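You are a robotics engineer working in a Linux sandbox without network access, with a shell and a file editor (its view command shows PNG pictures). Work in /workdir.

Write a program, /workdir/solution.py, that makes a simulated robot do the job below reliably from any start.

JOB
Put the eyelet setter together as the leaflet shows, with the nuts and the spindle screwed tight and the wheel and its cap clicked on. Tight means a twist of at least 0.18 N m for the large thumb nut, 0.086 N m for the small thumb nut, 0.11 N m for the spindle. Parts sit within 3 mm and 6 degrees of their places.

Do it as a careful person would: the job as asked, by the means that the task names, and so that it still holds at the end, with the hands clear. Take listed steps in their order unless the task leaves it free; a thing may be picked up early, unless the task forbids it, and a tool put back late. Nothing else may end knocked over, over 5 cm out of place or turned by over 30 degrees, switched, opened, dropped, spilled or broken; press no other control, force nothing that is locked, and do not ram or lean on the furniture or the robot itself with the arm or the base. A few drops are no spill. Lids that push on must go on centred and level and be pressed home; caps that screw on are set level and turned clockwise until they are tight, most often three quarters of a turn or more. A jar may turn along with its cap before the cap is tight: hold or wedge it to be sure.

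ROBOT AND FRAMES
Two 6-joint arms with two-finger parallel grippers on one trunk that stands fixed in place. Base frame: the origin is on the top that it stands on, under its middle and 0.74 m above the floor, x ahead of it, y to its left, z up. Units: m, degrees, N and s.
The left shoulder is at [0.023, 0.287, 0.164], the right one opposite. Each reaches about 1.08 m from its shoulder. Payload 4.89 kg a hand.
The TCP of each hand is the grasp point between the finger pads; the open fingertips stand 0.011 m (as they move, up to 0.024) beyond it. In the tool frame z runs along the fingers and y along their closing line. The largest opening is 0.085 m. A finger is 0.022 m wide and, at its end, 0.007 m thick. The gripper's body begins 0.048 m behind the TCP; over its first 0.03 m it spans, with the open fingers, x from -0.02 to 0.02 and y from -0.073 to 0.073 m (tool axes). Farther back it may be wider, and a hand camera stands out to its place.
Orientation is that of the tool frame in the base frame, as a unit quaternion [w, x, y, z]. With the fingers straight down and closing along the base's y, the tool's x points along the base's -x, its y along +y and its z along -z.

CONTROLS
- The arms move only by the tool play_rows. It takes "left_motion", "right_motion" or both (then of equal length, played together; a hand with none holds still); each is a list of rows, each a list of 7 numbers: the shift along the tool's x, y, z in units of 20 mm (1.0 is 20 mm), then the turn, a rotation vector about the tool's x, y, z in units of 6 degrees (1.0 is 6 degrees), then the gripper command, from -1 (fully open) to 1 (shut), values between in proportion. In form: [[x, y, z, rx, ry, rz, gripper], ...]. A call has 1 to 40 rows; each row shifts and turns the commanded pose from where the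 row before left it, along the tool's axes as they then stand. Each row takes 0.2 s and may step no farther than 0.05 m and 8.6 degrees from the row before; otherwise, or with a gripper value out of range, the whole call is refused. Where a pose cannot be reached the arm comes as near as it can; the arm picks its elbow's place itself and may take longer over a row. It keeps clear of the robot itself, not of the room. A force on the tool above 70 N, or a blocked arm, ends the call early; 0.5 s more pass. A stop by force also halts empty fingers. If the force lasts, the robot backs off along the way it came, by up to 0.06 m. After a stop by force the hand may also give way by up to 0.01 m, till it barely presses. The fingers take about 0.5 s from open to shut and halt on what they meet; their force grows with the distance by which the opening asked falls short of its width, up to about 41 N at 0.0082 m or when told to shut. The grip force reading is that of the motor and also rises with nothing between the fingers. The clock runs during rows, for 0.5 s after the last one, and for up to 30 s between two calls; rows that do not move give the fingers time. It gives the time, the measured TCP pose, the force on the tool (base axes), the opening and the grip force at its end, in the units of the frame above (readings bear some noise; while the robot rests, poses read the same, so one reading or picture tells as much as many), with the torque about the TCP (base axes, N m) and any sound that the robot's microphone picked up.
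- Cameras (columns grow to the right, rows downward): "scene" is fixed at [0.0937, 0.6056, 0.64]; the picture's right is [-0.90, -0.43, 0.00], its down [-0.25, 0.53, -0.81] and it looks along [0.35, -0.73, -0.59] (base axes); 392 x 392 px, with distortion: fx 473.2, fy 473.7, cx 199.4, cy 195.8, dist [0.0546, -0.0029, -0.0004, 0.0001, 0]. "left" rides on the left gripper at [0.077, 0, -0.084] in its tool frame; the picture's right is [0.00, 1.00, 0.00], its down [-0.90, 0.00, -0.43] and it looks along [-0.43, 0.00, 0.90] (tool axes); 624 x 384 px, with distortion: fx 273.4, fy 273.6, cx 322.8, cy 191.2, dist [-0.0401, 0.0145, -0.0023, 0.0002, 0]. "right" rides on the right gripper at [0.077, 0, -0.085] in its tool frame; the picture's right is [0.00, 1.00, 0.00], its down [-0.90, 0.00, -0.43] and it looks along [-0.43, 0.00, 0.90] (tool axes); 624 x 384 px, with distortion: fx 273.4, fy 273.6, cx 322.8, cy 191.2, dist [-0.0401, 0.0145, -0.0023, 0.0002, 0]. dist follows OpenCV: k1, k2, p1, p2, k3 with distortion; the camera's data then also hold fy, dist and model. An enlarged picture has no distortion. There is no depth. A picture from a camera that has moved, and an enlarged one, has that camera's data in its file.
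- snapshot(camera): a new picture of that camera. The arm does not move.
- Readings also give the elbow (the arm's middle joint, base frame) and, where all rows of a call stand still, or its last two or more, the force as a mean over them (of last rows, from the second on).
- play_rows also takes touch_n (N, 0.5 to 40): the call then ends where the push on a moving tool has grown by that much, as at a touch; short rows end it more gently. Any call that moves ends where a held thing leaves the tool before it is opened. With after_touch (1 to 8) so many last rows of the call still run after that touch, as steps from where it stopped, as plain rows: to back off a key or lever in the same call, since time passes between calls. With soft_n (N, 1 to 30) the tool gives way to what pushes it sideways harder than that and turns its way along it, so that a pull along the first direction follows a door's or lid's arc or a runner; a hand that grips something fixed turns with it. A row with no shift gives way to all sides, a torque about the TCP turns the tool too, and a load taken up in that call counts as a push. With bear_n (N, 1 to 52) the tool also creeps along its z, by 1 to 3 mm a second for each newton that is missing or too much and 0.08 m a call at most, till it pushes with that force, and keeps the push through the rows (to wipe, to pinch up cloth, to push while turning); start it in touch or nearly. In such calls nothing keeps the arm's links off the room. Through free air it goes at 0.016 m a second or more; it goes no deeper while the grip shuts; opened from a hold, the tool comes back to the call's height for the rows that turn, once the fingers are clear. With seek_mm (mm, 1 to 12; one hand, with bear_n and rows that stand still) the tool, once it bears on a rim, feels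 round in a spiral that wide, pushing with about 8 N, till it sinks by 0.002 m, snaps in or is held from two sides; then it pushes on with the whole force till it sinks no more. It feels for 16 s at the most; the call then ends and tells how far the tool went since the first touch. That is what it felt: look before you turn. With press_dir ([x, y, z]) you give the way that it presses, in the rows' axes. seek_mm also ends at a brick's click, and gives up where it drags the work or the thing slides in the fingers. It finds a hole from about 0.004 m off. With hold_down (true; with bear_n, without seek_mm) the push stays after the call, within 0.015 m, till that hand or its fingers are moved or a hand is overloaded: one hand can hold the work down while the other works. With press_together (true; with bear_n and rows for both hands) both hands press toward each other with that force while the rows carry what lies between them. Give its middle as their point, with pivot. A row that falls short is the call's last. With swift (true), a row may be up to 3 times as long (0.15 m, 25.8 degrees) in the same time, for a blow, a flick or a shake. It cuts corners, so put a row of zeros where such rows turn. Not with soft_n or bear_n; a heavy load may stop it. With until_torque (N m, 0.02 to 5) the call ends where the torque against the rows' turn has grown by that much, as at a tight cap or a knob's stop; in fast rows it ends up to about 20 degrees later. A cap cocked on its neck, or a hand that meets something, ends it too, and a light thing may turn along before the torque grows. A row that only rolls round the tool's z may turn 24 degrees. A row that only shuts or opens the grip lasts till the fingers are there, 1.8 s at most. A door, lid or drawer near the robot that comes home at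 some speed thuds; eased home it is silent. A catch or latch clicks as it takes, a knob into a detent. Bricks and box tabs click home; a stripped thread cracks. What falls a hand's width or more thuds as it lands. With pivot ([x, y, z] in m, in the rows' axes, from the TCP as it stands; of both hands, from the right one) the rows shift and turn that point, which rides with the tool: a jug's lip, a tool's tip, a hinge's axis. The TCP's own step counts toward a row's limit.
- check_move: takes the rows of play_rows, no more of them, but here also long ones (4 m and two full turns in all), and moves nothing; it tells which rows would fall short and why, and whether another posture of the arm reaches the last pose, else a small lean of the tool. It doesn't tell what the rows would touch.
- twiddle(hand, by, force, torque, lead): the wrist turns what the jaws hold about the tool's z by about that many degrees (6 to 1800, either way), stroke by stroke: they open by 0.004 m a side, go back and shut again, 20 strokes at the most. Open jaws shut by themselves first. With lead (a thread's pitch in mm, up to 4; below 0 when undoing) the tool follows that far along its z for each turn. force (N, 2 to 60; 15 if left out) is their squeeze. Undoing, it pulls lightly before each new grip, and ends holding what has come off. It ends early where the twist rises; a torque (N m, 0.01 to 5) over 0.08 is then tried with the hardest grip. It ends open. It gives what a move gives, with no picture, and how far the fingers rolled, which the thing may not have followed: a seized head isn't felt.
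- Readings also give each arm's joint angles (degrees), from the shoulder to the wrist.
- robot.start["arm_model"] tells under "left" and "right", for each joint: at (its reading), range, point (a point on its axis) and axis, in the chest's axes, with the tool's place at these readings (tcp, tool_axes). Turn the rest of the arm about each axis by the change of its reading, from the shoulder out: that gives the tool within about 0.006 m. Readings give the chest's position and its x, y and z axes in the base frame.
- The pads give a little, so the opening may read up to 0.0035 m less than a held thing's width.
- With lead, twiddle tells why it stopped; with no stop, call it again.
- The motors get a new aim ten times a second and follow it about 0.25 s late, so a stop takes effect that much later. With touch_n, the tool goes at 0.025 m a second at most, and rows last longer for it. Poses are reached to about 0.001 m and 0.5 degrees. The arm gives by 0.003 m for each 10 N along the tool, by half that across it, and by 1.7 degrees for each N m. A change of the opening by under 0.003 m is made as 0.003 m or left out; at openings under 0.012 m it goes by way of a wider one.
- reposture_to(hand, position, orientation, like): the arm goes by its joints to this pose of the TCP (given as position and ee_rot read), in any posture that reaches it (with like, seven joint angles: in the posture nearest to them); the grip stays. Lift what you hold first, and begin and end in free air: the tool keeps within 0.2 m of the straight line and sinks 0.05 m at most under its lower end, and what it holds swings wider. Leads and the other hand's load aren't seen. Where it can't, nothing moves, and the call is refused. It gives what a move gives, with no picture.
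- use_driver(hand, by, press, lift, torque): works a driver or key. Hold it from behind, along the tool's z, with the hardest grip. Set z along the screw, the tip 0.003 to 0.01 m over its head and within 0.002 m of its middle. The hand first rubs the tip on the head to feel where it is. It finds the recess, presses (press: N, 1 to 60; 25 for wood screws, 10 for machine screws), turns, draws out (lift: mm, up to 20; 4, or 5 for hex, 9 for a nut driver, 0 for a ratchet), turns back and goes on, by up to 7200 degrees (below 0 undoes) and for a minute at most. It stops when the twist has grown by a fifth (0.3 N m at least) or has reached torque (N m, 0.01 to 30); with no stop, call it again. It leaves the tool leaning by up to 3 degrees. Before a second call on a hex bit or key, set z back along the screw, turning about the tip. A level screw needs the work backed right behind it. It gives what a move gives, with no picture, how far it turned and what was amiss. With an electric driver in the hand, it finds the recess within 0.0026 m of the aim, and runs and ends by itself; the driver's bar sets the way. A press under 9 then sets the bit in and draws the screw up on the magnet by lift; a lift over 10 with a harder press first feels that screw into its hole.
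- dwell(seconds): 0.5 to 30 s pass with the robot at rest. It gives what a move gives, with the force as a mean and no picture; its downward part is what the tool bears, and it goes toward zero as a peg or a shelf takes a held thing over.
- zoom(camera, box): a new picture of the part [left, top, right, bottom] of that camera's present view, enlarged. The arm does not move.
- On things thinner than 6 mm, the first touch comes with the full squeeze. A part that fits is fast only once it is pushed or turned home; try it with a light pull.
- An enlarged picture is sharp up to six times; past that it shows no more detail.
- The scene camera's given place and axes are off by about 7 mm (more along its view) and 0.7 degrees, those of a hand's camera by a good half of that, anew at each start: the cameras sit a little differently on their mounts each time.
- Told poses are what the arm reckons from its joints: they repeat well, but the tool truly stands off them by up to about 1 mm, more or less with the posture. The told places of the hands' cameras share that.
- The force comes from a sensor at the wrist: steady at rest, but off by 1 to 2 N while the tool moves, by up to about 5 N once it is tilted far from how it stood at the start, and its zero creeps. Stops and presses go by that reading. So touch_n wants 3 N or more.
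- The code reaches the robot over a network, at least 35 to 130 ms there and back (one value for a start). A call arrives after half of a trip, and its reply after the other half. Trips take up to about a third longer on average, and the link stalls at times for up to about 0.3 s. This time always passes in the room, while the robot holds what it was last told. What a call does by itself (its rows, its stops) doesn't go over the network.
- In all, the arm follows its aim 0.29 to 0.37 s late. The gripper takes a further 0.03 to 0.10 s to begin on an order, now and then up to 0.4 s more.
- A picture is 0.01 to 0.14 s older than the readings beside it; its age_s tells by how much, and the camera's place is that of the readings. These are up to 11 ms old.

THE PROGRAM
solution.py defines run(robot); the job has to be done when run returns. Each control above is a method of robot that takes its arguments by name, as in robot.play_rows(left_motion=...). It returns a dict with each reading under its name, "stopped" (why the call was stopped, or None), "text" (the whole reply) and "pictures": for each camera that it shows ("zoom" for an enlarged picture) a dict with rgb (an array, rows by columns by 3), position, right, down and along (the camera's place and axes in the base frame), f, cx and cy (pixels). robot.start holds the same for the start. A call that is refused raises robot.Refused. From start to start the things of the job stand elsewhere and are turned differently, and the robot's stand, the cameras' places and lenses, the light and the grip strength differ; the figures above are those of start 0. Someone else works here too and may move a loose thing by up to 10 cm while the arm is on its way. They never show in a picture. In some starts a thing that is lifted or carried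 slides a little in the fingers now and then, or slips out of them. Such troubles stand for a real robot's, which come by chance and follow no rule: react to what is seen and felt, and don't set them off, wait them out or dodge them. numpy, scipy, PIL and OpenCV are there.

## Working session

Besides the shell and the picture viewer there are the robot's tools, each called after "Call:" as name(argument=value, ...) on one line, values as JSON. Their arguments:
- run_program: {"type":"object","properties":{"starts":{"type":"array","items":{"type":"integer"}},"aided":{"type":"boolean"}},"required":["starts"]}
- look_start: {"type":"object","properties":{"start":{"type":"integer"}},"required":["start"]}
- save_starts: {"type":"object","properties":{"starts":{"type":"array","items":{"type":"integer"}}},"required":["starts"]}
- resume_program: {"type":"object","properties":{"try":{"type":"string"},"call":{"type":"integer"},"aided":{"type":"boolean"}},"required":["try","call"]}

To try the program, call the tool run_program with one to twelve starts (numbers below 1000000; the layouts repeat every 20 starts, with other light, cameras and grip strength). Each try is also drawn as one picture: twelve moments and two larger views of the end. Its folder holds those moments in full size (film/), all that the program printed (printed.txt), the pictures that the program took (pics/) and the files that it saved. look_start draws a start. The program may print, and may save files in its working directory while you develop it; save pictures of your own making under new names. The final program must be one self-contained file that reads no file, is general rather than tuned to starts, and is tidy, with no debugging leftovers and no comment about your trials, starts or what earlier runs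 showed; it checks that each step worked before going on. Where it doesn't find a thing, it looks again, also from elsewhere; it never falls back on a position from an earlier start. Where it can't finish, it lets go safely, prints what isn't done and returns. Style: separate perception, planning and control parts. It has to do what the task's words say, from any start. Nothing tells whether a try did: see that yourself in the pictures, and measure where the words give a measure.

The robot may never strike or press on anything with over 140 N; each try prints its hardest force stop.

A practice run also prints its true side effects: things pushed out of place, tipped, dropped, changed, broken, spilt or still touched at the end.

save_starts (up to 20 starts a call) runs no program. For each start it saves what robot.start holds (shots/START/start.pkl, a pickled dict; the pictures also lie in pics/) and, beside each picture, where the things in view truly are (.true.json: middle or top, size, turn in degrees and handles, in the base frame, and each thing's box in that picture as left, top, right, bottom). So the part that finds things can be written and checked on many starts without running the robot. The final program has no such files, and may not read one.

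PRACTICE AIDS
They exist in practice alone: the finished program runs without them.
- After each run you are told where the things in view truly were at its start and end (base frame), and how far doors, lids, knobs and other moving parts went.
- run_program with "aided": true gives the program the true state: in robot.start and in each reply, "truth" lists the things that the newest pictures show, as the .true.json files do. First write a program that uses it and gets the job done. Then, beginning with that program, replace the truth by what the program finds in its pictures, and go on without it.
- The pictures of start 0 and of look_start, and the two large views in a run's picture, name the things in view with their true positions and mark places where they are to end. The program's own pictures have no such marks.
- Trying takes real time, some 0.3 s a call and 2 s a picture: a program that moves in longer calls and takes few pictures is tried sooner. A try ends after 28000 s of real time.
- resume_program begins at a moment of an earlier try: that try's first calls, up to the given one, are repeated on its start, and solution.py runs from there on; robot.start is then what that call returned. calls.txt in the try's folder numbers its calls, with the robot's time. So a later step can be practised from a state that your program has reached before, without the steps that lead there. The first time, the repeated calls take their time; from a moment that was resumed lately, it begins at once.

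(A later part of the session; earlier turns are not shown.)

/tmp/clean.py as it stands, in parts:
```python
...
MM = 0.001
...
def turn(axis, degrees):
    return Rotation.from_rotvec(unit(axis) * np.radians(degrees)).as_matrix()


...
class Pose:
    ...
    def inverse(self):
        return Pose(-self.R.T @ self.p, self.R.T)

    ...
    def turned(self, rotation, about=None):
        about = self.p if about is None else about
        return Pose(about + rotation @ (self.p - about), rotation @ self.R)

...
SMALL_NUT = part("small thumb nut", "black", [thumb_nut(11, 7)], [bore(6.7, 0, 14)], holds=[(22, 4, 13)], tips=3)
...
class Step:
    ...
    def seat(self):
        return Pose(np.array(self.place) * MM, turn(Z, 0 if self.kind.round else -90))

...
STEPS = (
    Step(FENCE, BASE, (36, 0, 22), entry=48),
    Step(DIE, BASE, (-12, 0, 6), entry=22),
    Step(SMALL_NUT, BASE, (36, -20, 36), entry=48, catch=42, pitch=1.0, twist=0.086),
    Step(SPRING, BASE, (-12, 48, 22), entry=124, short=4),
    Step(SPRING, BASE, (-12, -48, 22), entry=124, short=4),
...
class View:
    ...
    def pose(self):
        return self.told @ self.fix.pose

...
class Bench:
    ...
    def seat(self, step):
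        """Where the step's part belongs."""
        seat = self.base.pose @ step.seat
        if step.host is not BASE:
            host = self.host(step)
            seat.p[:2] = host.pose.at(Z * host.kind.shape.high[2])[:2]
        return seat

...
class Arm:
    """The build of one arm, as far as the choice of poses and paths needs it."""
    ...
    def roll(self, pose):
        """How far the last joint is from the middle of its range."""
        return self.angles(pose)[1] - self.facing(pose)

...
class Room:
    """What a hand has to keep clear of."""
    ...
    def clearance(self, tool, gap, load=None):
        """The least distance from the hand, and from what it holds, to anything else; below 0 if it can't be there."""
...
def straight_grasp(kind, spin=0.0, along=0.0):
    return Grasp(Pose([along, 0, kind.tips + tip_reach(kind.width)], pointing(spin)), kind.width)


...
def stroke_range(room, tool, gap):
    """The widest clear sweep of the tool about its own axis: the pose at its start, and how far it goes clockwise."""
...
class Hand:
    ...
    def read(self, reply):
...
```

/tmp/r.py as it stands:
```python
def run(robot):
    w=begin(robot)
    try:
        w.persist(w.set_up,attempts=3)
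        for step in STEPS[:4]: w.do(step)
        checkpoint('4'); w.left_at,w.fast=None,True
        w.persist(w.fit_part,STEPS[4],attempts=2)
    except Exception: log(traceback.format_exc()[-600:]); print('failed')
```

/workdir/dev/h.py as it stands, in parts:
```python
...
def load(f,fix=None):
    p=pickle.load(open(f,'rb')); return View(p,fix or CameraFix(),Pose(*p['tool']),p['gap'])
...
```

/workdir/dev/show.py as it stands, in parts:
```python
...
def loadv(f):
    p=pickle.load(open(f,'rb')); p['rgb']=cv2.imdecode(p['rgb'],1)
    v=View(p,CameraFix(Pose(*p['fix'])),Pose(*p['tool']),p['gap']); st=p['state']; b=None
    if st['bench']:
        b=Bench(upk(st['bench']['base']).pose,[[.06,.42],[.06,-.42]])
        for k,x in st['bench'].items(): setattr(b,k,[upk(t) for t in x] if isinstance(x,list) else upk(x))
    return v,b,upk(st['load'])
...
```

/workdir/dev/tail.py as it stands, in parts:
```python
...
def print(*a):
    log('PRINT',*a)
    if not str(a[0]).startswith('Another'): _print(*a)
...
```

```bash
cd /workdir && cat src/b_shapes.py src/c_things.py
```

```text
# ======================================================================================
# Shapes (given in millimetres)
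# ======================================================================================

def ring(radius, z, count, centre=(0, 0)):
    """Points of a level circle and its tangents there."""
    a = (np.arange(count) + 0.5) * 2 * np.pi / count
    points = np.c_[centre[0] + radius * np.cos(a), centre[1] + radius * np.sin(a), np.full(count, z)]
    return points, np.c_[-np.sin(a), np.cos(a), np.zeros(count)]


def line(a, b, spacing):
    """Points of a straight edge, short of its ends, and its direction there."""
    count = int(np.clip(norm(b - a) / spacing, 1, 48))
    t = ((np.arange(count) + 0.5) / count)[:, None]
    return a + t * (b - a), np.tile(unit(b - a), (count, 1))


class Turned:
    """A round solid. Its profile lists (radius, height) from the foot to the top."""

    def __init__(self, *profile, centre=(0, 0)):
        self.profile = np.array(profile, float) * MM
        self.centre = np.array(centre, float) * MM
        widest = self.profile[:, 0].max()
        self.low = np.r_[self.centre - widest, self.profile[0, 1]]
        self.high = np.r_[self.centre + widest, self.profile[-1, 1]]
        self.creases = [ring(r, z, int(np.clip(r / (0.3 * MM), 12, 64)), self.centre) for r, z in self.profile]
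        self.hulls = [np.vstack([ring(r0, z0, 20, self.centre)[0], ring(r1, z1, 20, self.centre)[0]])
                      for (r0, z0), (r1, z1) in zip(self.profile, self.profile[1:]) if z1 > z0]

    def contains(self, points, margin=0.0):
        r, z = self.profile.T
        radius = np.interp(points[..., 2], z + 1e-8 * np.arange(len(z)), r)
        across = np.hypot(points[..., 0] - self.centre[0], points[..., 1] - self.centre[1])
        return (across < radius + margin) & (points[..., 2] > z[0] - margin) & (points[..., 2] < z[-1] + margin)

    def flanks(self, eye):
        """The lines along which the round sides turn away from the eye."""
        lines = []
        toward = eye[:2] - self.centre
        for (r0, z0), (r1, z1) in zip(self.profile, self.profile[1:]):
            if z1 - z0 < 2.5 * MM:
                continue
            grazing = (r0 + (r1 - r0) * (eye[2] - z0) / (z1 - z0)) / max(norm(toward), 1e-9)
            if abs(grazing) >= 1:
                continue
            for side in (1, -1):
                a = np.arctan2(toward[1], toward[0]) + side * np.arccos(grazing)
                out = np.array([np.cos(a), np.sin(a)])
                lines.append(line(np.r_[self.centre + r0 * out, z0], np.r_[self.centre + r1 * out, z1], 1.6 * MM))
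        return lines


class Block:
    """A box between two corners."""

    def __init__(self, corner, opposite):
        self.low, self.high = np.minimum(corner, opposite) * MM, np.maximum(corner, opposite) * MM
        self.hulls = [np.array([np.where([i & 1, i & 2, i & 4], self.high, self.low) for i in range(8)])]

    @cached_property
    def creases(self):
        corners = self.hulls[0]
        return [line(corners[i], corners[i | bit], 2.2 * MM) for i in range(8) for bit in (1, 2, 4) if not i & bit]

    def contains(self, points, margin=0.0):
        return ((points > self.low - margin) & (points < self.high + margin)).all(axis=-1)

    def flanks(self, eye):
        return []


def slab(length, width, height):
    return Block((-length / 2, -width / 2, 0), (length / 2, width / 2, height))


def bore(diameter, foot, top, centre=(0, 0)):
    return Turned((diameter / 2, foot), (diameter / 2, top), centre=centre)


class Shape:
    """Solids with bores through them."""

    def __init__(self, solids, bores=()):
        self.solids, self.bores = list(solids), list(bores)
        self.hulls = [hull for solid in self.solids for hull in solid.hulls]
        self.vertices = np.vstack(self.hulls)
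        self.lows, self.highs = np.array([s.low for s in self.solids]), np.array([s.high for s in self.solids])
        self.low, self.high = self.lows.min(axis=0), self.highs.max(axis=0)
        self.middle = (self.low + self.high) / 2
        self.radius = float(np.linalg.norm(self.vertices - self.middle, axis=1).max())

    @cached_property
    def skin(self):
        """Points all over the surface."""
        points = [p for solid in self.solids for p, _ in solid.creases]
        for solid in self.solids:
            step = max(3 * MM, norm(solid.high - solid.low) / 45)
            axes = [np.linspace(a, b, int((b - a) / step) + 2) for a, b in zip(solid.low, solid.high)]
            grid = np.stack(np.meshgrid(*axes), axis=-1).reshape(-1, 3)
            points.append(grid[solid.contains(grid, 0.1 * MM) & ~solid.contains(grid, -step)])
        return np.vstack(points)

    def contains(self, points, margin=0.0):
        inside = np.any([solid.contains(points, margin) for solid in self.solids], axis=0)
        for hole in self.bores:
            inside &= ~hole.contains(points, -margin)
        return inside

    def edges(self, eye):
        """Points and tangents of all creases and of the outline as seen from the eye, hidden ones too."""
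        found = [edge for part in self.solids + self.bores for edge in part.creases]
        found += [edge for solid in self.solids for edge in solid.flanks(eye)]
        return np.vstack([p for p, _ in found]), np.vstack([t for _, t in found])

    def hides(self, points, eye, margin=-0.12 * MM):
        """Which of the points lie behind this shape, grown by the margin, as seen from the eye."""
        rays = eye - points
        hidden = np.zeros(len(points), bool)
        spans = (np.array([self.lows - margin, self.highs + margin])[:, :, None] - points) / (rays + 1e-12)
        enters = np.maximum(spans.min(axis=0).max(axis=-1), 0)
        leaves = np.minimum(spans.max(axis=0).min(axis=-1), 1)
        for solid, enter, leave in zip(self.solids, enters, leaves):
            crossing = (leave > enter) & ~hidden
            if crossing.any():
                along = enter[crossing, None] + (leave - enter)[crossing, None] * np.linspace(0.1, 0.99, 20) ** 2
                samples = points[crossing, None] + along[..., None] * rays[crossing, None]
                inside = solid.contains(samples, margin)
                for hole in self.bores:
                    inside &= ~hole.contains(samples, -margin)
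                hidden[crossing] = inside.any(axis=1)
        return hidden

    def distance(self, points):
        """From each point to the nearest of the boxes around the solids."""
        outside = np.maximum(self.lows[:, None] - points, points - self.highs[:, None])
        return np.where((outside < 0).all(axis=-1), outside.max(axis=-1),
                        np.linalg.norm(np.maximum(outside, 0), axis=-1)).min(axis=0)


# ======================================================================================
# The things of the job
# ======================================================================================

@dataclass(frozen=True)
class Hold:
    """A stretch of a thing, along its z, that the jaws can close on."""
    width: float
    low: float
    high: float


@dataclass(frozen=True, eq=False)
class Kind:
    """A sort of thing. Its frame stands in the middle of its foot, with z up as it is when fitted."""
    name: str
    shape: Shape
    colour: str = None
    holds: tuple = ()               # the best first
    tips: float = 0.0               # z of the fingertips in a straight grasp
    round: bool = True
    reversible: bool = False        # fits as well upside down
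    shank: float = 0.0              # so much of it goes into a holder
    soft: bool = False
    crisp: float = 1.0              # how well its edges show in a picture

    @property
    def width(self):
        return self.holds[0].width


def part(name, colour, solids, bores, holds, tips, shank=0, **traits):
    holds = tuple(Hold(*np.multiply(hold, MM)) for hold in holds)
    return Kind(name, Shape(solids, bores), colour, holds, tips * MM, shank=shank * MM, **traits)


def thumb_nut(radius, collar):
    return Turned((collar, 0), (collar, 4), (radius, 4), (radius, 13), (radius - 1, 14))


def bar_holes(outer, inner):
    return [bore(outer, 0, 14, (48, 0)), bore(outer, 0, 14, (-48, 0)), bore(inner, 0, 14)]


FENCE = part("cloth fence", "red", [slab(71.7, 17.7, 14)], [bore(7, 0, 14, (20, 0)), bore(6.2, 0, 14, (-24, 0))],
             holds=[(18, 0, 14)], tips=3, round=False, reversible=True)
DIE = part("lower die", "brass",
           [Turned((4.8, 0), (6, 1.2), (6, 16), (11, 16), (11, 27.4), (10.4, 28), (3.5, 28), (3.5, 30.2), (2, 32))], [],
           holds=[(22, 16, 28), (12, 0, 16)], tips=18.5, shank=16)
SMALL_NUT = part("small thumb nut", "black", [thumb_nut(11, 7)], [bore(6.7, 0, 14)], holds=[(22, 4, 13)], tips=3)
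SPRING = part("return spring", "steel", [Turned((10.3, 0), (10.3, 39))], [bore(14.6, 0, 39)],
              holds=[(20.6, 0, 40)], tips=30, reversible=True, crisp=0.75)
RAM = part("ram plate", "steel", [slab(127.5, 31.5, 14)], bar_holes(13.6, 13.1),
           holds=[(32, 0, 14)], tips=3, round=False, reversible=True)
BUFFER = part("buffer", "orange", [Turned((10, 0), (11, 1), (11, 11), (10, 12))], [bore(13, 0, 12)],
              holds=[(22, 1, 11)], tips=2.5, reversible=True, soft=True)
PUNCH = part("top punch", "black", [Turned((5, 0), (6, 1), (6, 26), (10, 26), (10, 36.4), (9.4, 37))], [],
             holds=[(20, 26, 37), (12, 0, 26)], tips=28, shank=26)
YOKE = part("yoke", "green", [slab(127.6, 33.5, 14)], bar_holes(9.2, 13.3),
            holds=[(34, 0, 14)], tips=3, round=False, reversible=True)
LARGE_NUT = part("large thumb nut", "brass", [thumb_nut(14, 9)], [bore(8.6, 0, 14)], holds=[(28, 4, 13)], tips=3)
SPINDLE = part("spindle", "steel",
               [Turned((4.6, 0), (5.6, 1.2), (5.6, 22), (13, 22), (13, 42), (5, 42), (5, 55), (4, 56))], [],
               holds=[(26, 22, 42), (11.5, 0, 22), (10, 42, 56)], tips=31, shank=22, crisp=0.8)
WHEEL = part("hand wheel", "black",
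             [Turned((29, 0), (29, 12), (27, 14), (9.5, 14), (9.5, 16), (3.5, 16), (3.5, 20.2), (2.7, 21))], [],
             holds=[(58, 0, 12)], tips=3)
CAP = part("hub cap", "red", [Turned((9.5, 0), (9.5, 8.5), (7, 12))], [], holds=[(19, 0, 8.5)], tips=1.5)

COLUMN = (5.9, 22), (5.9, 96.2), (5, 97.1), (3.9, 97.1), (3.9, 123), (3, 123.9)
POSTS = (Turned(*COLUMN, centre=(-12, 48)), Turned(*COLUMN, centre=(-12, -48)),
         Turned((2.5, 22), (2.5, 37.9), (1.7, 38.7), centre=(36, 24)),
         Turned((2.85, 22), (2.85, 47), (2, 47.8), centre=(36, -20)))
BASE = Kind("base", Shape([slab(109.35, 149.15, 22), *POSTS], [bore(13, 0, 22, (-12, 0))]), "green", round=False)
PLATE = Kind("the base's plate", Shape(BASE.shape.solids[:1]))
TRIM = Kind("its posts, hole and label", Shape([*POSTS, *BASE.shape.bores, Block((-55, -50, 2), (-54, 50, 20))]))
HOLDER = Kind("holder", Shape([Turned((16, 0), (16, 28))], [bore(13.3, 0, 28)]), "wood")
MAT_TOP = 9 * MM
MAT = Kind("mat", Shape([slab(520, 700, MAT_TOP / MM)]), round=False)
LEAFLET = Kind("leaflet", Shape([Block((0, -212, -4), (328, 212, 0))]), round=False)
MAST = Kind("mast", Shape([Turned((46, 0), (46, 30), (26, 30), (26, 900), centre=(-10, 0)),
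                           Block((-80, -28, 0), (76, 28, 125))]))
ARM_FOOT = Kind("arm's foot", Shape([Turned((80, 0), (80, 230))]))
WAITING_ARM = Kind("waiting arm", Shape([Turned((130, 0), (130, 600))]))


@dataclass(frozen=True)
class Step:
    """One part of the leaflet. Places are in millimetres in the base's frame."""
    kind: Kind
    host: Kind                      # what it goes on or into
    place: tuple                    # of its foot when it is fitted
    entry: float                    # height of its foot where it first meets the host
    catch: float = 0.0              # height of its foot where its thread or its snap begins
    pitch: float = 0.0
    twist: float = 0.0              # N m that count as tight
    short: float = 0.0              # it has to be let go so far above its place

    @property
    def seat(self):
        return Pose(np.array(self.place) * MM, turn(Z, 0 if self.kind.round else -90))

    @property
    def way(self):
        """How far it goes down from where it first meets the host."""
        return (self.entry - self.place[2]) * MM

    @property
    def last_stretch(self):
        """How much of that way it doesn't go by being lowered."""
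        return (self.catch - self.place[2] if self.catch else self.short) * MM


STEPS = (
    Step(FENCE, BASE, (36, 0, 22), entry=48),
    Step(DIE, BASE, (-12, 0, 6), entry=22),
    Step(SMALL_NUT, BASE, (36, -20, 36), entry=48, catch=42, pitch=1.0, twist=0.086),
    Step(SPRING, BASE, (-12, 48, 22), entry=124, short=4),
    Step(SPRING, BASE, (-12, -48, 22), entry=124, short=4),
    Step(RAM, BASE, (-12, 0, 62), entry=124),
    Step(BUFFER, BASE, (-12, 48, 76), entry=124),
    Step(BUFFER, BASE, (-12, -48, 76), entry=124),
    Step(PUNCH, RAM, (-12, 0, 50), entry=76),
    Step(YOKE, BASE, (-12, 0, 97), entry=124),
    Step(LARGE_NUT, BASE, (-12, 48, 111), entry=124, catch=118.5, pitch=1.25, twist=0.18),
    Step(LARGE_NUT, BASE, (-12, -48, 111), entry=124, catch=118.5, pitch=1.25, twist=0.18),
    Step(SPINDLE, YOKE, (-12, 0, 89), entry=111, catch=100, pitch=1.75, twist=0.11),
    Step(WHEEL, SPINDLE, (-12, 0, 131), entry=145, catch=132.5),
    Step(CAP, WHEEL, (-12, 0, 147), entry=152, catch=148),
)

WIDEST_GAP = 0.085


def tip_reach(gap):
    """How far the fingertips stand beyond the TCP."""
    gaps, reaches = [0, 20, 30, 40, 50, 60, 70, 85], [24.1, 24, 23.5, 22.5, 21, 18.9, 16.3, 10.7]
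    return float(np.interp(gap / MM, gaps, reaches)) * MM


def finger_boxes(gap):
    """The fingers and their links in the tool frame."""
    half, tip = gap / 2 / MM, tip_reach(gap) / MM
    boxes = []
    for side in (1, -1):
        boxes += [Block((-11, side * half, tip), (11, side * (half + 7.5), tip - 38)),
                  Block((-11, side * half, tip - 6), (11, side * (half + 15), tip - 38)),
                  Block((-14, side * half, tip - 32), (14, side * (half + 29), tip - 57)),
                  Block((-19, side * half, -32), (19, side * max(half + 29, 55), -48))]
    return boxes + [Block((-20, -75, -48), (20, 75, -103))]


@lru_cache(maxsize=64)
def gripper_shape(gap):
    return Shape(finger_boxes(gap) + [Block((-56, -15, -84), (-28, 15, -123)), Block((62, -15, -80), (101, 15, -122)),
                                      Block((-38, -38, -103), (62, 38, -190))])


@dataclass(eq=False)
class Thing:
    kind: Kind
    pose: Pose
    score: float = 0.0

    @property
    def middle(self):
        return self.pose.at(self.kind.shape.middle)

    @property
    def top(self):
        return float(self.pose.at(self.kind.shape.vertices)[:, 2].max())

    @property
    def skin(self):
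        return self.pose.at(self.kind.shape.skin)

    def overlaps(self, other):
        """Whether the two could not both be where they are."""
        if norm(self.middle - other.middle) > self.kind.shape.radius + other.kind.shape.radius:
            return False
        return any(a.kind.shape.contains(a.pose.local(b.skin), -0.5 * MM).mean() > 0.08
                   or norm(a.middle - b.middle) < 6 * MM for a, b in ((self, other), (other, self)))

    def hides(self, points, eye, margin):
        return self.kind.shape.hides(self.pose.local(points), self.pose.local(eye), margin)
```

```bash
cd /workdir && sed -n '1,52p' runs/053_start105/log.txt | cut -c1-240; sed -n '158,178p' runs/053_start105/calls.txt | cut -c1-300; cat dev/none.py dev/res.sh dev/mk.sh; ls dev
```

```text
[18 20] calib [380.3  10.    9. ] t0.0 y0 0.65 [-2.  -1.9 -3.6] t0.1 y0
[47 44] calib [380.2   9.    9. ] t0.0 y-0 0.63 [-0.2  2.7 -8. ] t0.2 y0
[62 51] search: missing [] holders 3 new [('fence', 0.76, 0), ('nut', 0.65, 0), ('spring', 0.8, 0), ('spring', 0.85, 0), ('plate', 0.7, 0), ('buffer', 0.67, 0), ('buffer', 0.69, 0), ('punch', 0.61, 0), ('yoke', 0.81, 0), ('nut', 0.62, 0), (
[62 51] CHECKPOINT 0 cloth fence
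[66 64]  close cloth fence 0.88 [259.9 -29.9   8.8] t0.3 y88 moved [-0.1   0.74 -0.03]
[71 70]   feel False r [-119.8  -39.1   27.2] aim[-0.3  0.1 -0.4] roll43 F[ 0.  -0.1  0.2] T[0.02 0.   0.01] gap38.1/0.0
[73 71]  jaws 0.75 off [-1.59 -0.11 -0.02]
[74 73]  picked r [-120.1  -39.    46.5] aim[-0.   0.   0.2] roll43 F[-0.4 -0.1 -0.6] T[ 0.01 -0.06 -0.02] gap17.8/38.9 lean 0.36
[77 77]  setter 0.75 moved [0.04 0.22] -0.07
[79 78]  inhand 0.48
[81 90]   feel True r [35.9  0.5 49. ] aim[ 0.1 -0.2  0. ] roll-126 F[-0.3  0.7  0.5] T[ 0.09 -0.06  0.01] gap17.8/38.2
[87 94]  setter 0.72 moved [ 0.13 -0.38] 0.08
[87 94]  examine (array([ 0.3, -0.6,  0. ]), 0.81)
[87 94] CHECKPOINT 1 lower die
[93 103]  close lower die 0.58 [480.4 144.9  21. ] t0.0 y0 moved [-0.33 -0.79 -0.  ]
[98 109]   feel False l [ 99.4 135.7  54.6] aim[ 0.5  0.4 -0.1] roll3 F[1.  0.1 1. ] T[ 0.    0.15 -0.01] gap42.3/0.0
[100 111]  jaws 0.66 off [-0.01 -0.01 -0.  ]
[101 112]  picked l [ 99.5 135.7  90.6] aim[ 0.2  0.3 -0.1] roll3 F[ 0.8  0.2 -0.6] T[-0.03  0.12 -0.03] gap21.7/39.1 lean 0.36
[104 115]  setter 0.7 moved [-0.01  1.11] 0.23
[106 117]  inhand 0.59 SLID [0.25 0.53 0.  ]
[108 124]   feel True l [-12.   -0.5  49.4] aim[-0.   0.5  0. ] roll-7 F[0.7 0.2 0.9] T[0.   0.08 0.  ] gap21.7/39.0
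[114 129]  setter 0.63 moved [-0.18  0.18] 0.1
[114 129]  examine (array([ 0.2, -0.1, -0. ]), 0.66)
[114 129] CHECKPOINT 2 small thumb nut
[118 133]  close small thumb nut 0.76 [498.3 327.    9. ] t0.0 y0 moved [ 0.09 -0.92 -0.  ]
[123 138]   feel False l [119.6 316.2  26.9] aim[0.1 0.1 0.1] roll-6 F[0.9 0.1 0.4] T[-0.01  0.13  0.  ] gap42.3/0.0
[125 140]  jaws 0.0 off [0. 0. 0.]
[125 140] SETBACK the small thumb nut wasn't where the jaws closed
[125 140] PRINT Another attempt, since the small thumb nut wasn't where the jaws closed.
[131 144]  close small thumb nut 0.0 [496.8 329.7   9. ] t0.0 y0 moved [-1.48  2.68 -0.  ]
[143 152] search: missing [] holders 3 new [('nut', 0.71, 0)]
[143 152]  around ('[446.9 332.1   9.3] t0.2 y0', 0.71)
[147 157]  close small thumb nut 0.78 [447.1 332.2   9.3] t0.2 y-0 moved [ 0.11  0.03 -0.  ]
[152 162]   feel False l [ 68.5 321.7  26.9] aim[-0.  -0.1  0.4] roll-7 F[0.8 0.  0.5] T[ 0.01  0.11 -0.01] gap42.0/0.1
[154 164]  jaws 0.71 off [ 0.3  -0.07  0.01]
[155 165]  picked l [ 68.8 321.6  47.1] aim[-0.3 -0.   0.2] roll-7 F[ 0.4  0.3 -0.1] T[-0.04  0.05 -0.03] gap21.7/39.1 lean 0.23
[158 170]  setter 0.82 moved [0.55 0.03] -0.02
[160 171]  inhand 0.7 SLID [ 0.25 -1.65  1.  ]
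[163 176]  setter 0.8 moved [-0.75 -0.3 ] -0.07
[165 177]  inhand 0.64
[167 183]   feel True l [ 36.  -20.5  67.2] aim[-0.   0.4  0. ] roll-53 F[0.8 0.  0.8] T[-0.07  0.11  0.  ] gap21.7/38.7
[169 190]   stroke False l [ 37.7 -19.9  69. ] aim[0. 0. 0.] roll81 F[-0.4 10.4  2.4] T[ 0.09 -0.04 -0.05] gap21.7/19.6
[196 223]   wound 0.01 by 50.0 l [ 35.1 -23.7  69. ] aim[0.9 3.7 0.1] roll78 F[-4.2 -1.8  1.4] T[ 0.1   0.34 -0.02] gap21.3/39.4
[198 229]   stroke False l [ 37.5 -24.8  68.6] aim[0. 0. 0.] roll11 F[3.9 2.3 0.7] T[0.06 0.41 0.2 ] gap21.3/18.6
[225 263]   wound 0.01 by 50.0 l [ 34.3 -22.2  69.3] aim[ 1.7  2.2 -0.6] roll78 F[0.1 0.5 0.5] T[-0.1   0.03  0.01] gap21.3/38.3
[227 268]   stroke False l [ 35.3 -24.3  69.3] aim[0. 0. 0.] roll14 F[ 4.9 -1.5  0.5] T[-0.05 -0.08 -0.03] gap21.7/19.0
[254 302]   wound 0.02 by 50.0 l [ 34.7 -20.6  68.2] aim[1.3 0.6 0.2] roll78 F[-0.6 -4.8  0.8] T[0.04 0.13 0.01] gap21.3/38.7
[256 308]   stroke False l [ 36.4 -22.1  67.6] aim[0. 0. 0.] roll13 F[4.7 0.6 0.6] T[0.12 0.33 0.22] gap21.7/18.2
[283 342]   wound 0.02 by 50.0 l [ 33.3 -20.8  68.5] aim[ 2.7  0.8 -0.4] roll78 F[-4.9 -1.3  1.7] T[0.   0.32 0.  ] gap22.0/38.9
[285 348]   stroke False l [ 34.9 -22.8  68.2] aim[0. 0. 0.] roll15 F[ 4.1 -5.1  0.7] T[ 0.    0.08 -0.01] gap21.3/18.2
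[312 382]   wound 0.02 by 50.0 l [ 35.1 -20.   67.7] aim[0.9 0.  0.1] roll78 F[ 2.8 -5.1 -0.4] T[0.05 0.11 0.02] gap22.0/38.6
[314 388]   stroke False l [ 36.6 -22.4  67.8] aim[0. 0. 0.] roll13 F[ 5.8 -1.3 -0.1] T[0.28 0.33 0.25] gap21.3/18.2
158 169.7 s zoom
159 170.9 s play_rows
160 171.0 s zoom
161 172.6 s check_move
162 175.7 s play_rows
163 175.8 s zoom
164 177.0 s play_rows
165 177.2 s zoom
166 180.3 s play_rows
167 183.0 s play_rows
168 188.1 s play_rows
169 189.5 s play_rows
170 190.8 s dwell
171 194.3 s play_rows
172 195.5 s play_rows
173 196.7 s play_rows
174 197.8 s play_rows
175 199.0 s play_rows
176 200.1 s play_rows
177 201.2 s play_rows
178 202.4 s play_rows

# res.sh RUN CALL FIRST [LAST]: builds a program that resumes at a checkpoint
cat > /tmp/r.py <<EE
def run(robot):
    w=restore(robot,'/workdir/runs/$1/ck$2.pkl')
    try:
        for step in STEPS[$3:$4]: w.do(step)
        checkpoint('end')
    except Exception: log(traceback.format_exc()[-600:]); print('failed')
EE
sh /workdir/dev/mk.sh /tmp/r.py
cd /workdir; cat src/a_head.py src/b_shapes.py src/c_things.py src/d_see.py src/e_find.py src/e_know.py src/f_plan.py src/g_control.py src/h_job.py > /tmp/clean.py
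if [ -n "$1" ]; then cat /tmp/clean.py dev/tail.py $1 > solution.py; else cp /tmp/clean.py solution.py; fi; python3 -m py_compile solution.py
atti.py
base0.py
bench0.pkl
bench1.pkl
bench10.pkl
bench11.pkl
bench12.pkl
bench13.pkl
bench14.pkl
bench15.pkl
bench16.pkl
bench17.pkl
bench18.pkl
bench19.pkl
bench2.pkl
bench3.pkl
bench4.pkl
bench5.pkl
bench6.pkl
bench7.pkl
bench8.pkl
bench9.pkl
c1.py
cal.pkl
cal.py
cal2.py
cal3.py
calib0.py
chaos.py
col.py
corr0.pkl
crowd.py
det.py
det2.py
det2.sh
detsum.py
e1.py
e10.py
e11.py
e2.py
e3.py
e4.py
e5.py
e6.py
e7.py
e8.py
e9.py
ed.py
gridov.py
h.py
inner.py
mk.sh
mont.py
none.py
plan.py
prof.py
r1.py
r2.py
res.sh
show.py
solution_052.py
src_033
src_040
src_042
src_043
src_046
src_048
src_052
stitch.py
stub1.py
sum.sh
tail.py
util.py
```

```bash
cd /workdir && grep -h "stroke" runs/04[2-8]_start*/log.txt | awk '{print $4}' | sort | uniq -c; grep -h -A1 "stroke False" runs/04[0-8]_start*/log.txt | grep wound | awk '{print $4}' | sort -n | uniq -c | head -30; grep -h "setter" runs/04[0-8]_start*/log.txt | awk '$5=="moved"' | sed 's/\[ */[/g' | awk '{print $NF}' | sort -n | uniq -c
```

```text
    116 False
   1073 True
      9 0.24
      8 0.25
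      2 0.26
      7 0.27
      9 0.28
      6 0.29
      1 0.3
      2 0.31
      3 0.32
     11 0.33
     12 0.34
     10 0.35
      6 0.36
      7 0.37
      8 0.38
      4 0.39
      6 0.4
      7 0.41
      1 0.42
      3 0.43
      2 0.44
      3 0.45
      2 0.46
      1 0.48
      2 0.5
      1 0.52
      1 -0.62
      1 -0.61
      1 -0.55
      1 -0.49
      1 -0.48
      1 -0.44
      1 -0.4
      1 -0.39
      1 -0.38
      1 -0.37
      1 -0.36
      3 -0.35
      1 -0.34
      2 -0.33
      2 -0.32
      2 -0.29
      5 -0.28
      5 -0.27
      2 -0.26
      2 -0.25
      5 -0.24
      4 -0.23
      3 -0.22
      1 -0.21
      8 -0.2
      5 -0.19
      5 -0.18
      4 -0.17
      9 -0.16
      8 -0.15
      2 -0.14
     13 -0.13
      9 -0.12
     19 -0.11
     10 -0.1
     32 -0.09
     16 -0.08
     33 -0.07
     37 -0.06
     42 -0.05
     55 -0.04
     53 -0.03
     46 -0.02
     57 -0.01
     24 -0.0
     30 0.0
     54 0.01
     58 0.02
     48 0.03
     32 0.04
     42 0.05
     27 0.06
     36 0.07
     36 0.08
     22 0.09
     19 0.1
     14 0.11
     12 0.12
     16 0.13
      9 0.14
     12 0.15
      8 0.16
      4 0.17
      5 0.18
      7 0.19
      6 0.2
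      7 0.21
      4 0.22
      6 0.23
      6 0.24
      4 0.25
      3 0.26
      3 0.27
      6 0.28
      2 0.29
      3 0.3
      2 0.31
      2 0.32
      3 0.33
      2 0.34
      2 0.35
      2 0.37
      2 0.38
      1 0.39
      1 0.4
      1 0.41
      3 0.42
      1 0.44
      1 0.45
```

```bash
cd /workdir; cat dev/show.py | head -50; cat dev/tail.py; cat dev/ed.py
```

```text
exec(open('/workdir/dev/h.py').read())
KINDS={k.name:k for k in [s.kind for s in STEPS]+[BASE,HOLDER,MAT,LEAFLET]}
def upk(t): return t and Thing(KINDS[t[0]],Pose(t[1],t[2]),t[3])
def loadv(f):
    p=pickle.load(open(f,'rb')); p['rgb']=cv2.imdecode(p['rgb'],1)
    v=View(p,CameraFix(Pose(*p['fix'])),Pose(*p['tool']),p['gap']); st=p['state']; b=None
    if st['bench']:
        b=Bench(upk(st['bench']['base']).pose,[[.06,.42],[.06,-.42]])
        for k,x in st['bench'].items(): setattr(b,k,[upk(t) for t in x] if isinstance(x,list) else upk(x))
    return v,b,upk(st['load'])
if __name__=='__main__' and len(sys.argv)>2 and sys.argv[0].endswith('show.py'):
    ims=[]
    for n in sys.argv[2:]:
        raw=n.endswith('r'); v,b,l=loadv(glob.glob(f'runs/{sys.argv[1]}*/v{int(n.rstrip("r")):04d}.pkl')[0])
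        T=[] if raw or not b else b.setter+b.loose+b.holders+([Thing(l.kind,v.tool@l.pose)] if l else [])
        ims.append(overlay(v,[t for t in T if v.shows(v.project(t.middle),-200)],label=False))
    mont(ims,2)


# ---------------------------------------------------------------- development only
import pickle, time, traceback, copy
np.set_printoptions(suppress=True)
LOG=open('log.txt','w')
_print=print
def print(*a):
    log('PRINT',*a)
    if not str(a[0]).startswith('Another'): _print(*a)
class Proxy:
    def __init__(s,robot,n=0): s.r=robot; s.n=n; s.last=robot.start; s.start=robot.start; s.Refused=robot.Refused
    def __getattr__(s,k):
        f=getattr(s.r,k)
        def g(**a):
            s.n+=1; r=f(**a)
            if k!='check_move':
                if r.get('truth'): s.truth=r['truth']
                s.last={**s.last,**r}
            ex={k2:v for k2,v in r.items() if not k2.startswith(('head ','left_','right_','chest','text','time','stopped','pictures','truth')) and 'times' not in k2 and 'joints allow' not in k2}
            if k not in('check_move','zoom') and (ex or r['stopped'] and 'changed by as much' not in r['stopped'] and 'torque grew' not in r['stopped']): log('   !',k,r['stopped'],ex)
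            if k=='check_move' and 'fall short' in r['text']: log('   cannot reach')
            return r
        return g
def log(*a): _print(f"[{P.n} {P.last['time_s']:.0f}]",*[np.round(x,2) if isinstance(x,(np.ndarray,float)) else x for x in a],file=LOG,flush=True)
def ps(p,ref=None):
    p=p if ref is None else ref.inverse()@p
    return f"{np.round(p.p/MM,1)} t{p.tilt:.1f} y{p.yaw:.0f}"
def spy(cls,name,after=None,before=None):
    f=getattr(cls,name) if cls else globals()[name]
    def g(*a,**k):
        b=before(*a,**k) if before else None
        r=f(*a,**k)
        if after: after(r,b,*a,**k)
        return r
    setattr(cls,name,g) if cls else globals().__setitem__(name,g)
def hs(h): return f"{h.side[0]} {np.round(W.bench.base.pose.local(h.pose.p)/MM,1)} aim{np.round((h.aim.p-h.pose.p)/MM,1)} roll{h.arm.roll(h.pose):.0f} F{h.force} T{h.torque} gap{h.gap/MM:.1f}/{P.last[h.side+'_grip_force']}"
def savev(v,b,h,*a):
    name=f'v{P.n:04d}'; pickle.dump(dict(v.picture,rgb=cv2.imencode('.png',v.rgb)[1],tool=(v.tool.p,v.tool.R),gap=v.gap,fix=(v.fix.pose.p,v.fix.pose.R),state=state(W)),open(name+'.pkl','wb'))
KINDS={k.name:k for k in [s.kind for s in STEPS]+[BASE,HOLDER,MAT,LEAFLET]}
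def pk(t): return t and (t.kind.name,t.pose.p,t.pose.R,t.score)
def upk(t): return t and Thing(KINDS[t[0]],Pose(t[1],t[2]),t[3])
def state(w):
    b=w.bench
    return dict(n=P.n,step=len(b.fitted) if b else 0,hand=w.hand and w.hand.side,load=pk(w.load),lw=w.load and w.load.width,
        bench=b and {k:([pk(t) for t in v] if isinstance(v,list) else pk(v)) for k,v in vars(b).items() if k not in('robot','mast')},
        hands=[dict(aim=(h.aim.p,h.aim.R),opening=h.opening,doubt=h.doubt,fix=(h.fix.pose.p,h.fix.pose.R)) for h in w.hands])
def checkpoint(tag):
    pickle.dump(dict(state(W),start=P.start),open(f'ck{P.n}.pkl','wb')); log('CHECKPOINT',tag)
def restore(robot,f):
    global P,W
    d=pickle.load(open(f,'rb')); P=Proxy(robot,d['n']); P.start=d['start']; w=W=Worker(P)
    for h,x in zip(w.hands,d['hands']):
        h.read(robot.start); h.aim=Pose(*x['aim']); h.opening=x.get('opening',.085*(1-x.get('grip',-1))/2); h.doubt=x['doubt'] if np.ndim(x['doubt']) else READING_NOISE*4; h.fix.pose=Pose(*x['fix'])
        if h.side==d['hand']: w.hand=h
    w.bench=Bench(upk(d['bench']['base']).pose,[h.arm.foot for h in w.hands])
    for k,v in d['bench'].items(): setattr(w.bench,k,[upk(t) for t in v] if isinstance(v,list) else upk(v))
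    t=upk(d['load']); w.load=t and Load(t.kind,t.pose,d['lw'],w.photo_of(t))
    return w
spy(Hand,'photo',savev)
spy(Hand,'feel_down',lambda r,b,h,*a:log('  feel',r,hs(h)))
spy(Hand,'feel_round',lambda r,b,h,*a:log('  round',r,'calls',P.n-b,hs(h)),lambda *a:P.n)
spy(Hand,'nudge',lambda r,b,h,*a:log('  nudge',hs(h)))
spy(Hand,'play',lambda r,b,h,*a,**k:'until_torque' in k and log('  stroke',r,hs(h)))
spy(Hand,'wind_up',lambda r,b,h,*a:log('  wound',r,'by',wrap(b-h.aim.yaw),hs(h)),lambda h,*a:h.aim.yaw)
spy(Worker,'calibrate',lambda r,b,w:log('calib',ps(w.bench.base.pose),w.bench.base.score,ps(w.hand.fix.pose)))
spy(Bench,'search',lambda r,b,s,*a,**k:log('search: missing',[k.name for k in s.missing()],'holders',len(s.holders),'new',[(t.kind.name.split()[-1],round(t.score,2),round(t.pose.tilt)) for t in s.loose if t not in b]),lambda s,*a,**k:list(s.loose))
spy(None,'look_closely',lambda r,b,v,t,o:log(' close',t.kind.name,r.score,ps(r.pose),'moved',(r.middle-t.middle)/MM))
spy(Worker,'look_around',lambda r,b,w,*a:log(' around',r and (ps(r.pose),round(r.score,2))))
spy(Worker,'pick',lambda r,b,w,t,g:log(' picked',hs(w.hand),'lean',angle_between(w.hand.pose.axis,-Z)))
spy(Load,'follow',lambda r,b,l,v,o:log(' inhand',l.score,*(['SLID',l.slide] if l.pose is not b else [])),lambda l,v,o:l.pose)
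spy(None,'look_in_jaws',lambda r,b,v,k,h:log(' jaws',r.score,'off',(r.middle-h.at(k.shape.middle))/MM))
spy(Bench,'locate_setter',lambda r,b,s,*a:log(' setter',s.base.score,'moved',(s.base.pose.p-b.p)[:2]/MM,s.base.pose.yaw-b.yaw),lambda s,*a:s.base.pose)
spy(Worker,'examine',lambda r,b,w,s:log(' examine',r and (np.round((r.pose.p-w.bench.seat(s).p)/MM,1),round(r.score,2))))
spy(Worker,'do',None,lambda w,s:checkpoint(f'{STEPS.index(s)} {s.kind.name}'))
spy(Worker,'set_down',None,lambda w,g,h:log(' set_down',ps(g),'holder' if h else 'mat'))
_si=Setback.__init__
def _init(s,m): _si(s,m); log('SETBACK',m)
Setback.__init__=_init
_Worker_init=Worker.__init__
def _winit(s,robot):
    global P,W
    if not isinstance(robot,Proxy): robot=P=Proxy(robot)
    W=s; _Worker_init(s,robot)
Worker.__init__=_winit
_run=run
def run(robot):
    try: _run(robot)
    except Exception: log(traceback.format_exc()[-900:]); print('CRASH')
    log('END')
def begin(robot):
    global P,W
    P=Proxy(robot); W=Worker(P); return W
spy(Worker,'shove',lambda r,b,w,t,tool,s:log(' shoved',t.kind.name,s/MM,hs(w.hand)))
def sub(f,a,b,n=1):
    f=f if '/' in f else [p for p in __import__('glob').glob('/workdir/src/*.py') if p.endswith('_'+f+'.py')][0]
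    s=open(f).read(); assert s.count(a)>=1,(f,a); assert n==0 or s.count(a)==n,(f,a,s.count(a)); open(f,'w').write(s.replace(a,b))
```

```bash
cd /workdir && export OMP_NUM_THREADS=1 && cat dev/h.py | head -40; cat > /tmp/t1.py <<'E'
import sys; sys.argv=['x']
exec(open('/workdir/dev/show.py').read())
d=pickle.load(open('runs/053_start105/ck114.pkl','rb'))
arm=Arm(d['start'],'left')
for n in (158,163,165):
    v,b,l=loadv(f'runs/053_start105/v{n:04d}.pkl')
    room=Room(b,arm); step=STEPS[2]
    for nm,tool in (('as held',b.seat(step)@l.pose.inverse()),('nominal',b.seat(step)@straight_grasp(SMALL_NUT).tool)):
        s,w=stroke_range(room,tool,0.029)
        middle=tool.turned(turn(Z,-arm.roll(tool)))
        print(n,nm,round(arm.roll(s)),w,' '.join(f'{r}:{room.clearance(middle.turned(turn(Z,r)),0.029)/MM:.0f}' for r in range(-166,167,12)))
E
python3 /tmp/t1.py
```

```text
import sys,pickle,glob,json,time,os
os.chdir('/workdir')
for f in sorted(glob.glob('src/[a-f]_*.py')): exec(compile(open(f).read(),f,'exec'))
def rundir(n): return glob.glob(f'runs/01[23]_start{n}')[0]
def load(f,fix=None):
    p=pickle.load(open(f,'rb')); return View(p,fix or CameraFix(),Pose(*p['tool']),p['gap'])
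def truth(n):
    out=[]
    L=[pickle.load(open(rundir(n)+'/'+k,'rb')) for k in ('truth2.pkl','truth.pkl')]
    for f in glob.glob(f'shots/{n%20}/pics/*.true.json'):
        d=json.load(open(f)); L.append(d if isinstance(d,list) else d['things'])
    for l in L:
        for t in l or []:
            if not any(o['name']==t['name'] and norm(np.subtract(o['centre'],t['centre']))<0.005 for o in out): out.append(t)
    return out
def overlay(v,things,sc=1.,others=(),label=True):
    im=cv2.resize(v.rgb[:,:,::-1].copy(),None,fx=sc,fy=sc,interpolation=cv2.INTER_CUBIC)
    for t in things:
        P,_=v.outline(t,[*things,*others])
        for u in v.project(t.pose.at(P)): cv2.circle(im,tuple(np.round((u+.5)*sc-.5).astype(int)),0 if sc<1.5 else 1,(255,0,255),-1)
        if len(P) and label: cv2.putText(im,f'{t.kind.name.split()[-1]} {t.score:.2f}',tuple((v.project(t.middle)*sc+[8,-14]).astype(int)),0,0.4,(0,0,0),1)
    return im
def mont(ims,cols,out='pics/m1.png',sc=1):
    ims=[cv2.resize(i,None,fx=sc,fy=sc,interpolation=cv2.INTER_AREA) for i in ims]
    h=max(i.shape[0] for i in ims); w=max(i.shape[1] for i in ims); o=np.zeros((-(-len(ims)//cols)*h,cols*w,3),np.uint8)
    for k,i in enumerate(ims): o[k//cols*h:k//cols*h+i.shape[0],k%cols*w:k%cols*w+i.shape[1]]=i
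    cv2.imwrite(out,o)
NAMES={k.name:k for k in (FENCE,DIE,SPRING,BUFFER,RAM,PUNCH,YOKE,LARGE_NUT,SMALL_NUT,SPINDLE,WHEEL,CAP)}
def tiles(n):
    C=pickle.load(open('dev/cal.pkl','rb')); out=[]
    for side in 'lr':
        c=C[n,side]; fix=CameraFix(Pose(c[0],c[1])); out+=[load(f,fix) for f in sorted(glob.glob(f'{rundir(n)}/t{side}[0-9]*.pkl'))]
    return out,Thing(BASE,Pose(c[2],c[3]))
158 as held 128 120.0 -166:3 -154:3 -142:3 -130:3 -118:3 -106:3 -94:2 -82:3 -70:3 -58:5 -46:-2 -34:-12 -22:-13 -10:-11 2:-1 14:3 26:3 38:3 50:3 62:3 74:3 86:2 98:3 110:4 122:6 134:-2 146:-12 158:-13
158 nominal 128 120.0 -166:3 -154:3 -142:3 -130:3 -118:3 -106:3 -94:2 -82:3 -70:4 -58:6 -46:-2 -34:-12 -22:-13 -10:-11 2:-1 14:3 26:3 38:3 50:3 62:3 74:3 86:2 98:3 110:4 122:6 134:-2 146:-12 158:-13
163 as held -53 18.0 -166:1 -154:1 -142:1 -130:1 -118:1 -106:1 -94:1 -82:1 -70:2 -58:5 -46:-2 -34:-12 -22:-15 -10:-13 2:-2 14:1 26:1 38:1 50:1 62:1 74:1 86:1 98:1 110:2 122:5 134:-4 146:-14 158:-15
163 nominal 128 120.0 -166:3 -154:3 -142:3 -130:3 -118:3 -106:3 -94:2 -82:3 -70:4 -58:6 -46:-2 -34:-12 -22:-13 -10:-11 2:-1 14:3 26:3 38:3 50:3 62:3 74:3 86:2 98:3 110:4 122:6 134:-2 146:-12 158:-13
165 as held -53 18.0 -166:1 -154:1 -142:1 -130:1 -118:1 -106:1 -94:1 -82:1 -70:2 -58:5 -46:-2 -34:-12 -22:-15 -10:-13 2:-2 14:1 26:1 38:1 50:1 62:1 74:1 86:1 98:1 110:2 122:5 134:-4 146:-14 158:-15
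165 nominal 128 120.0 -166:3 -154:3 -142:3 -130:3 -118:3 -106:3 -94:2 -82:3 -70:4 -58:6 -46:-2 -34:-12 -22:-13 -10:-11 2:-1 14:3 26:3 38:3 50:3 62:3 74:3 86:2 98:3 110:4 122:6 134:-2 146:-12 158:-13
```

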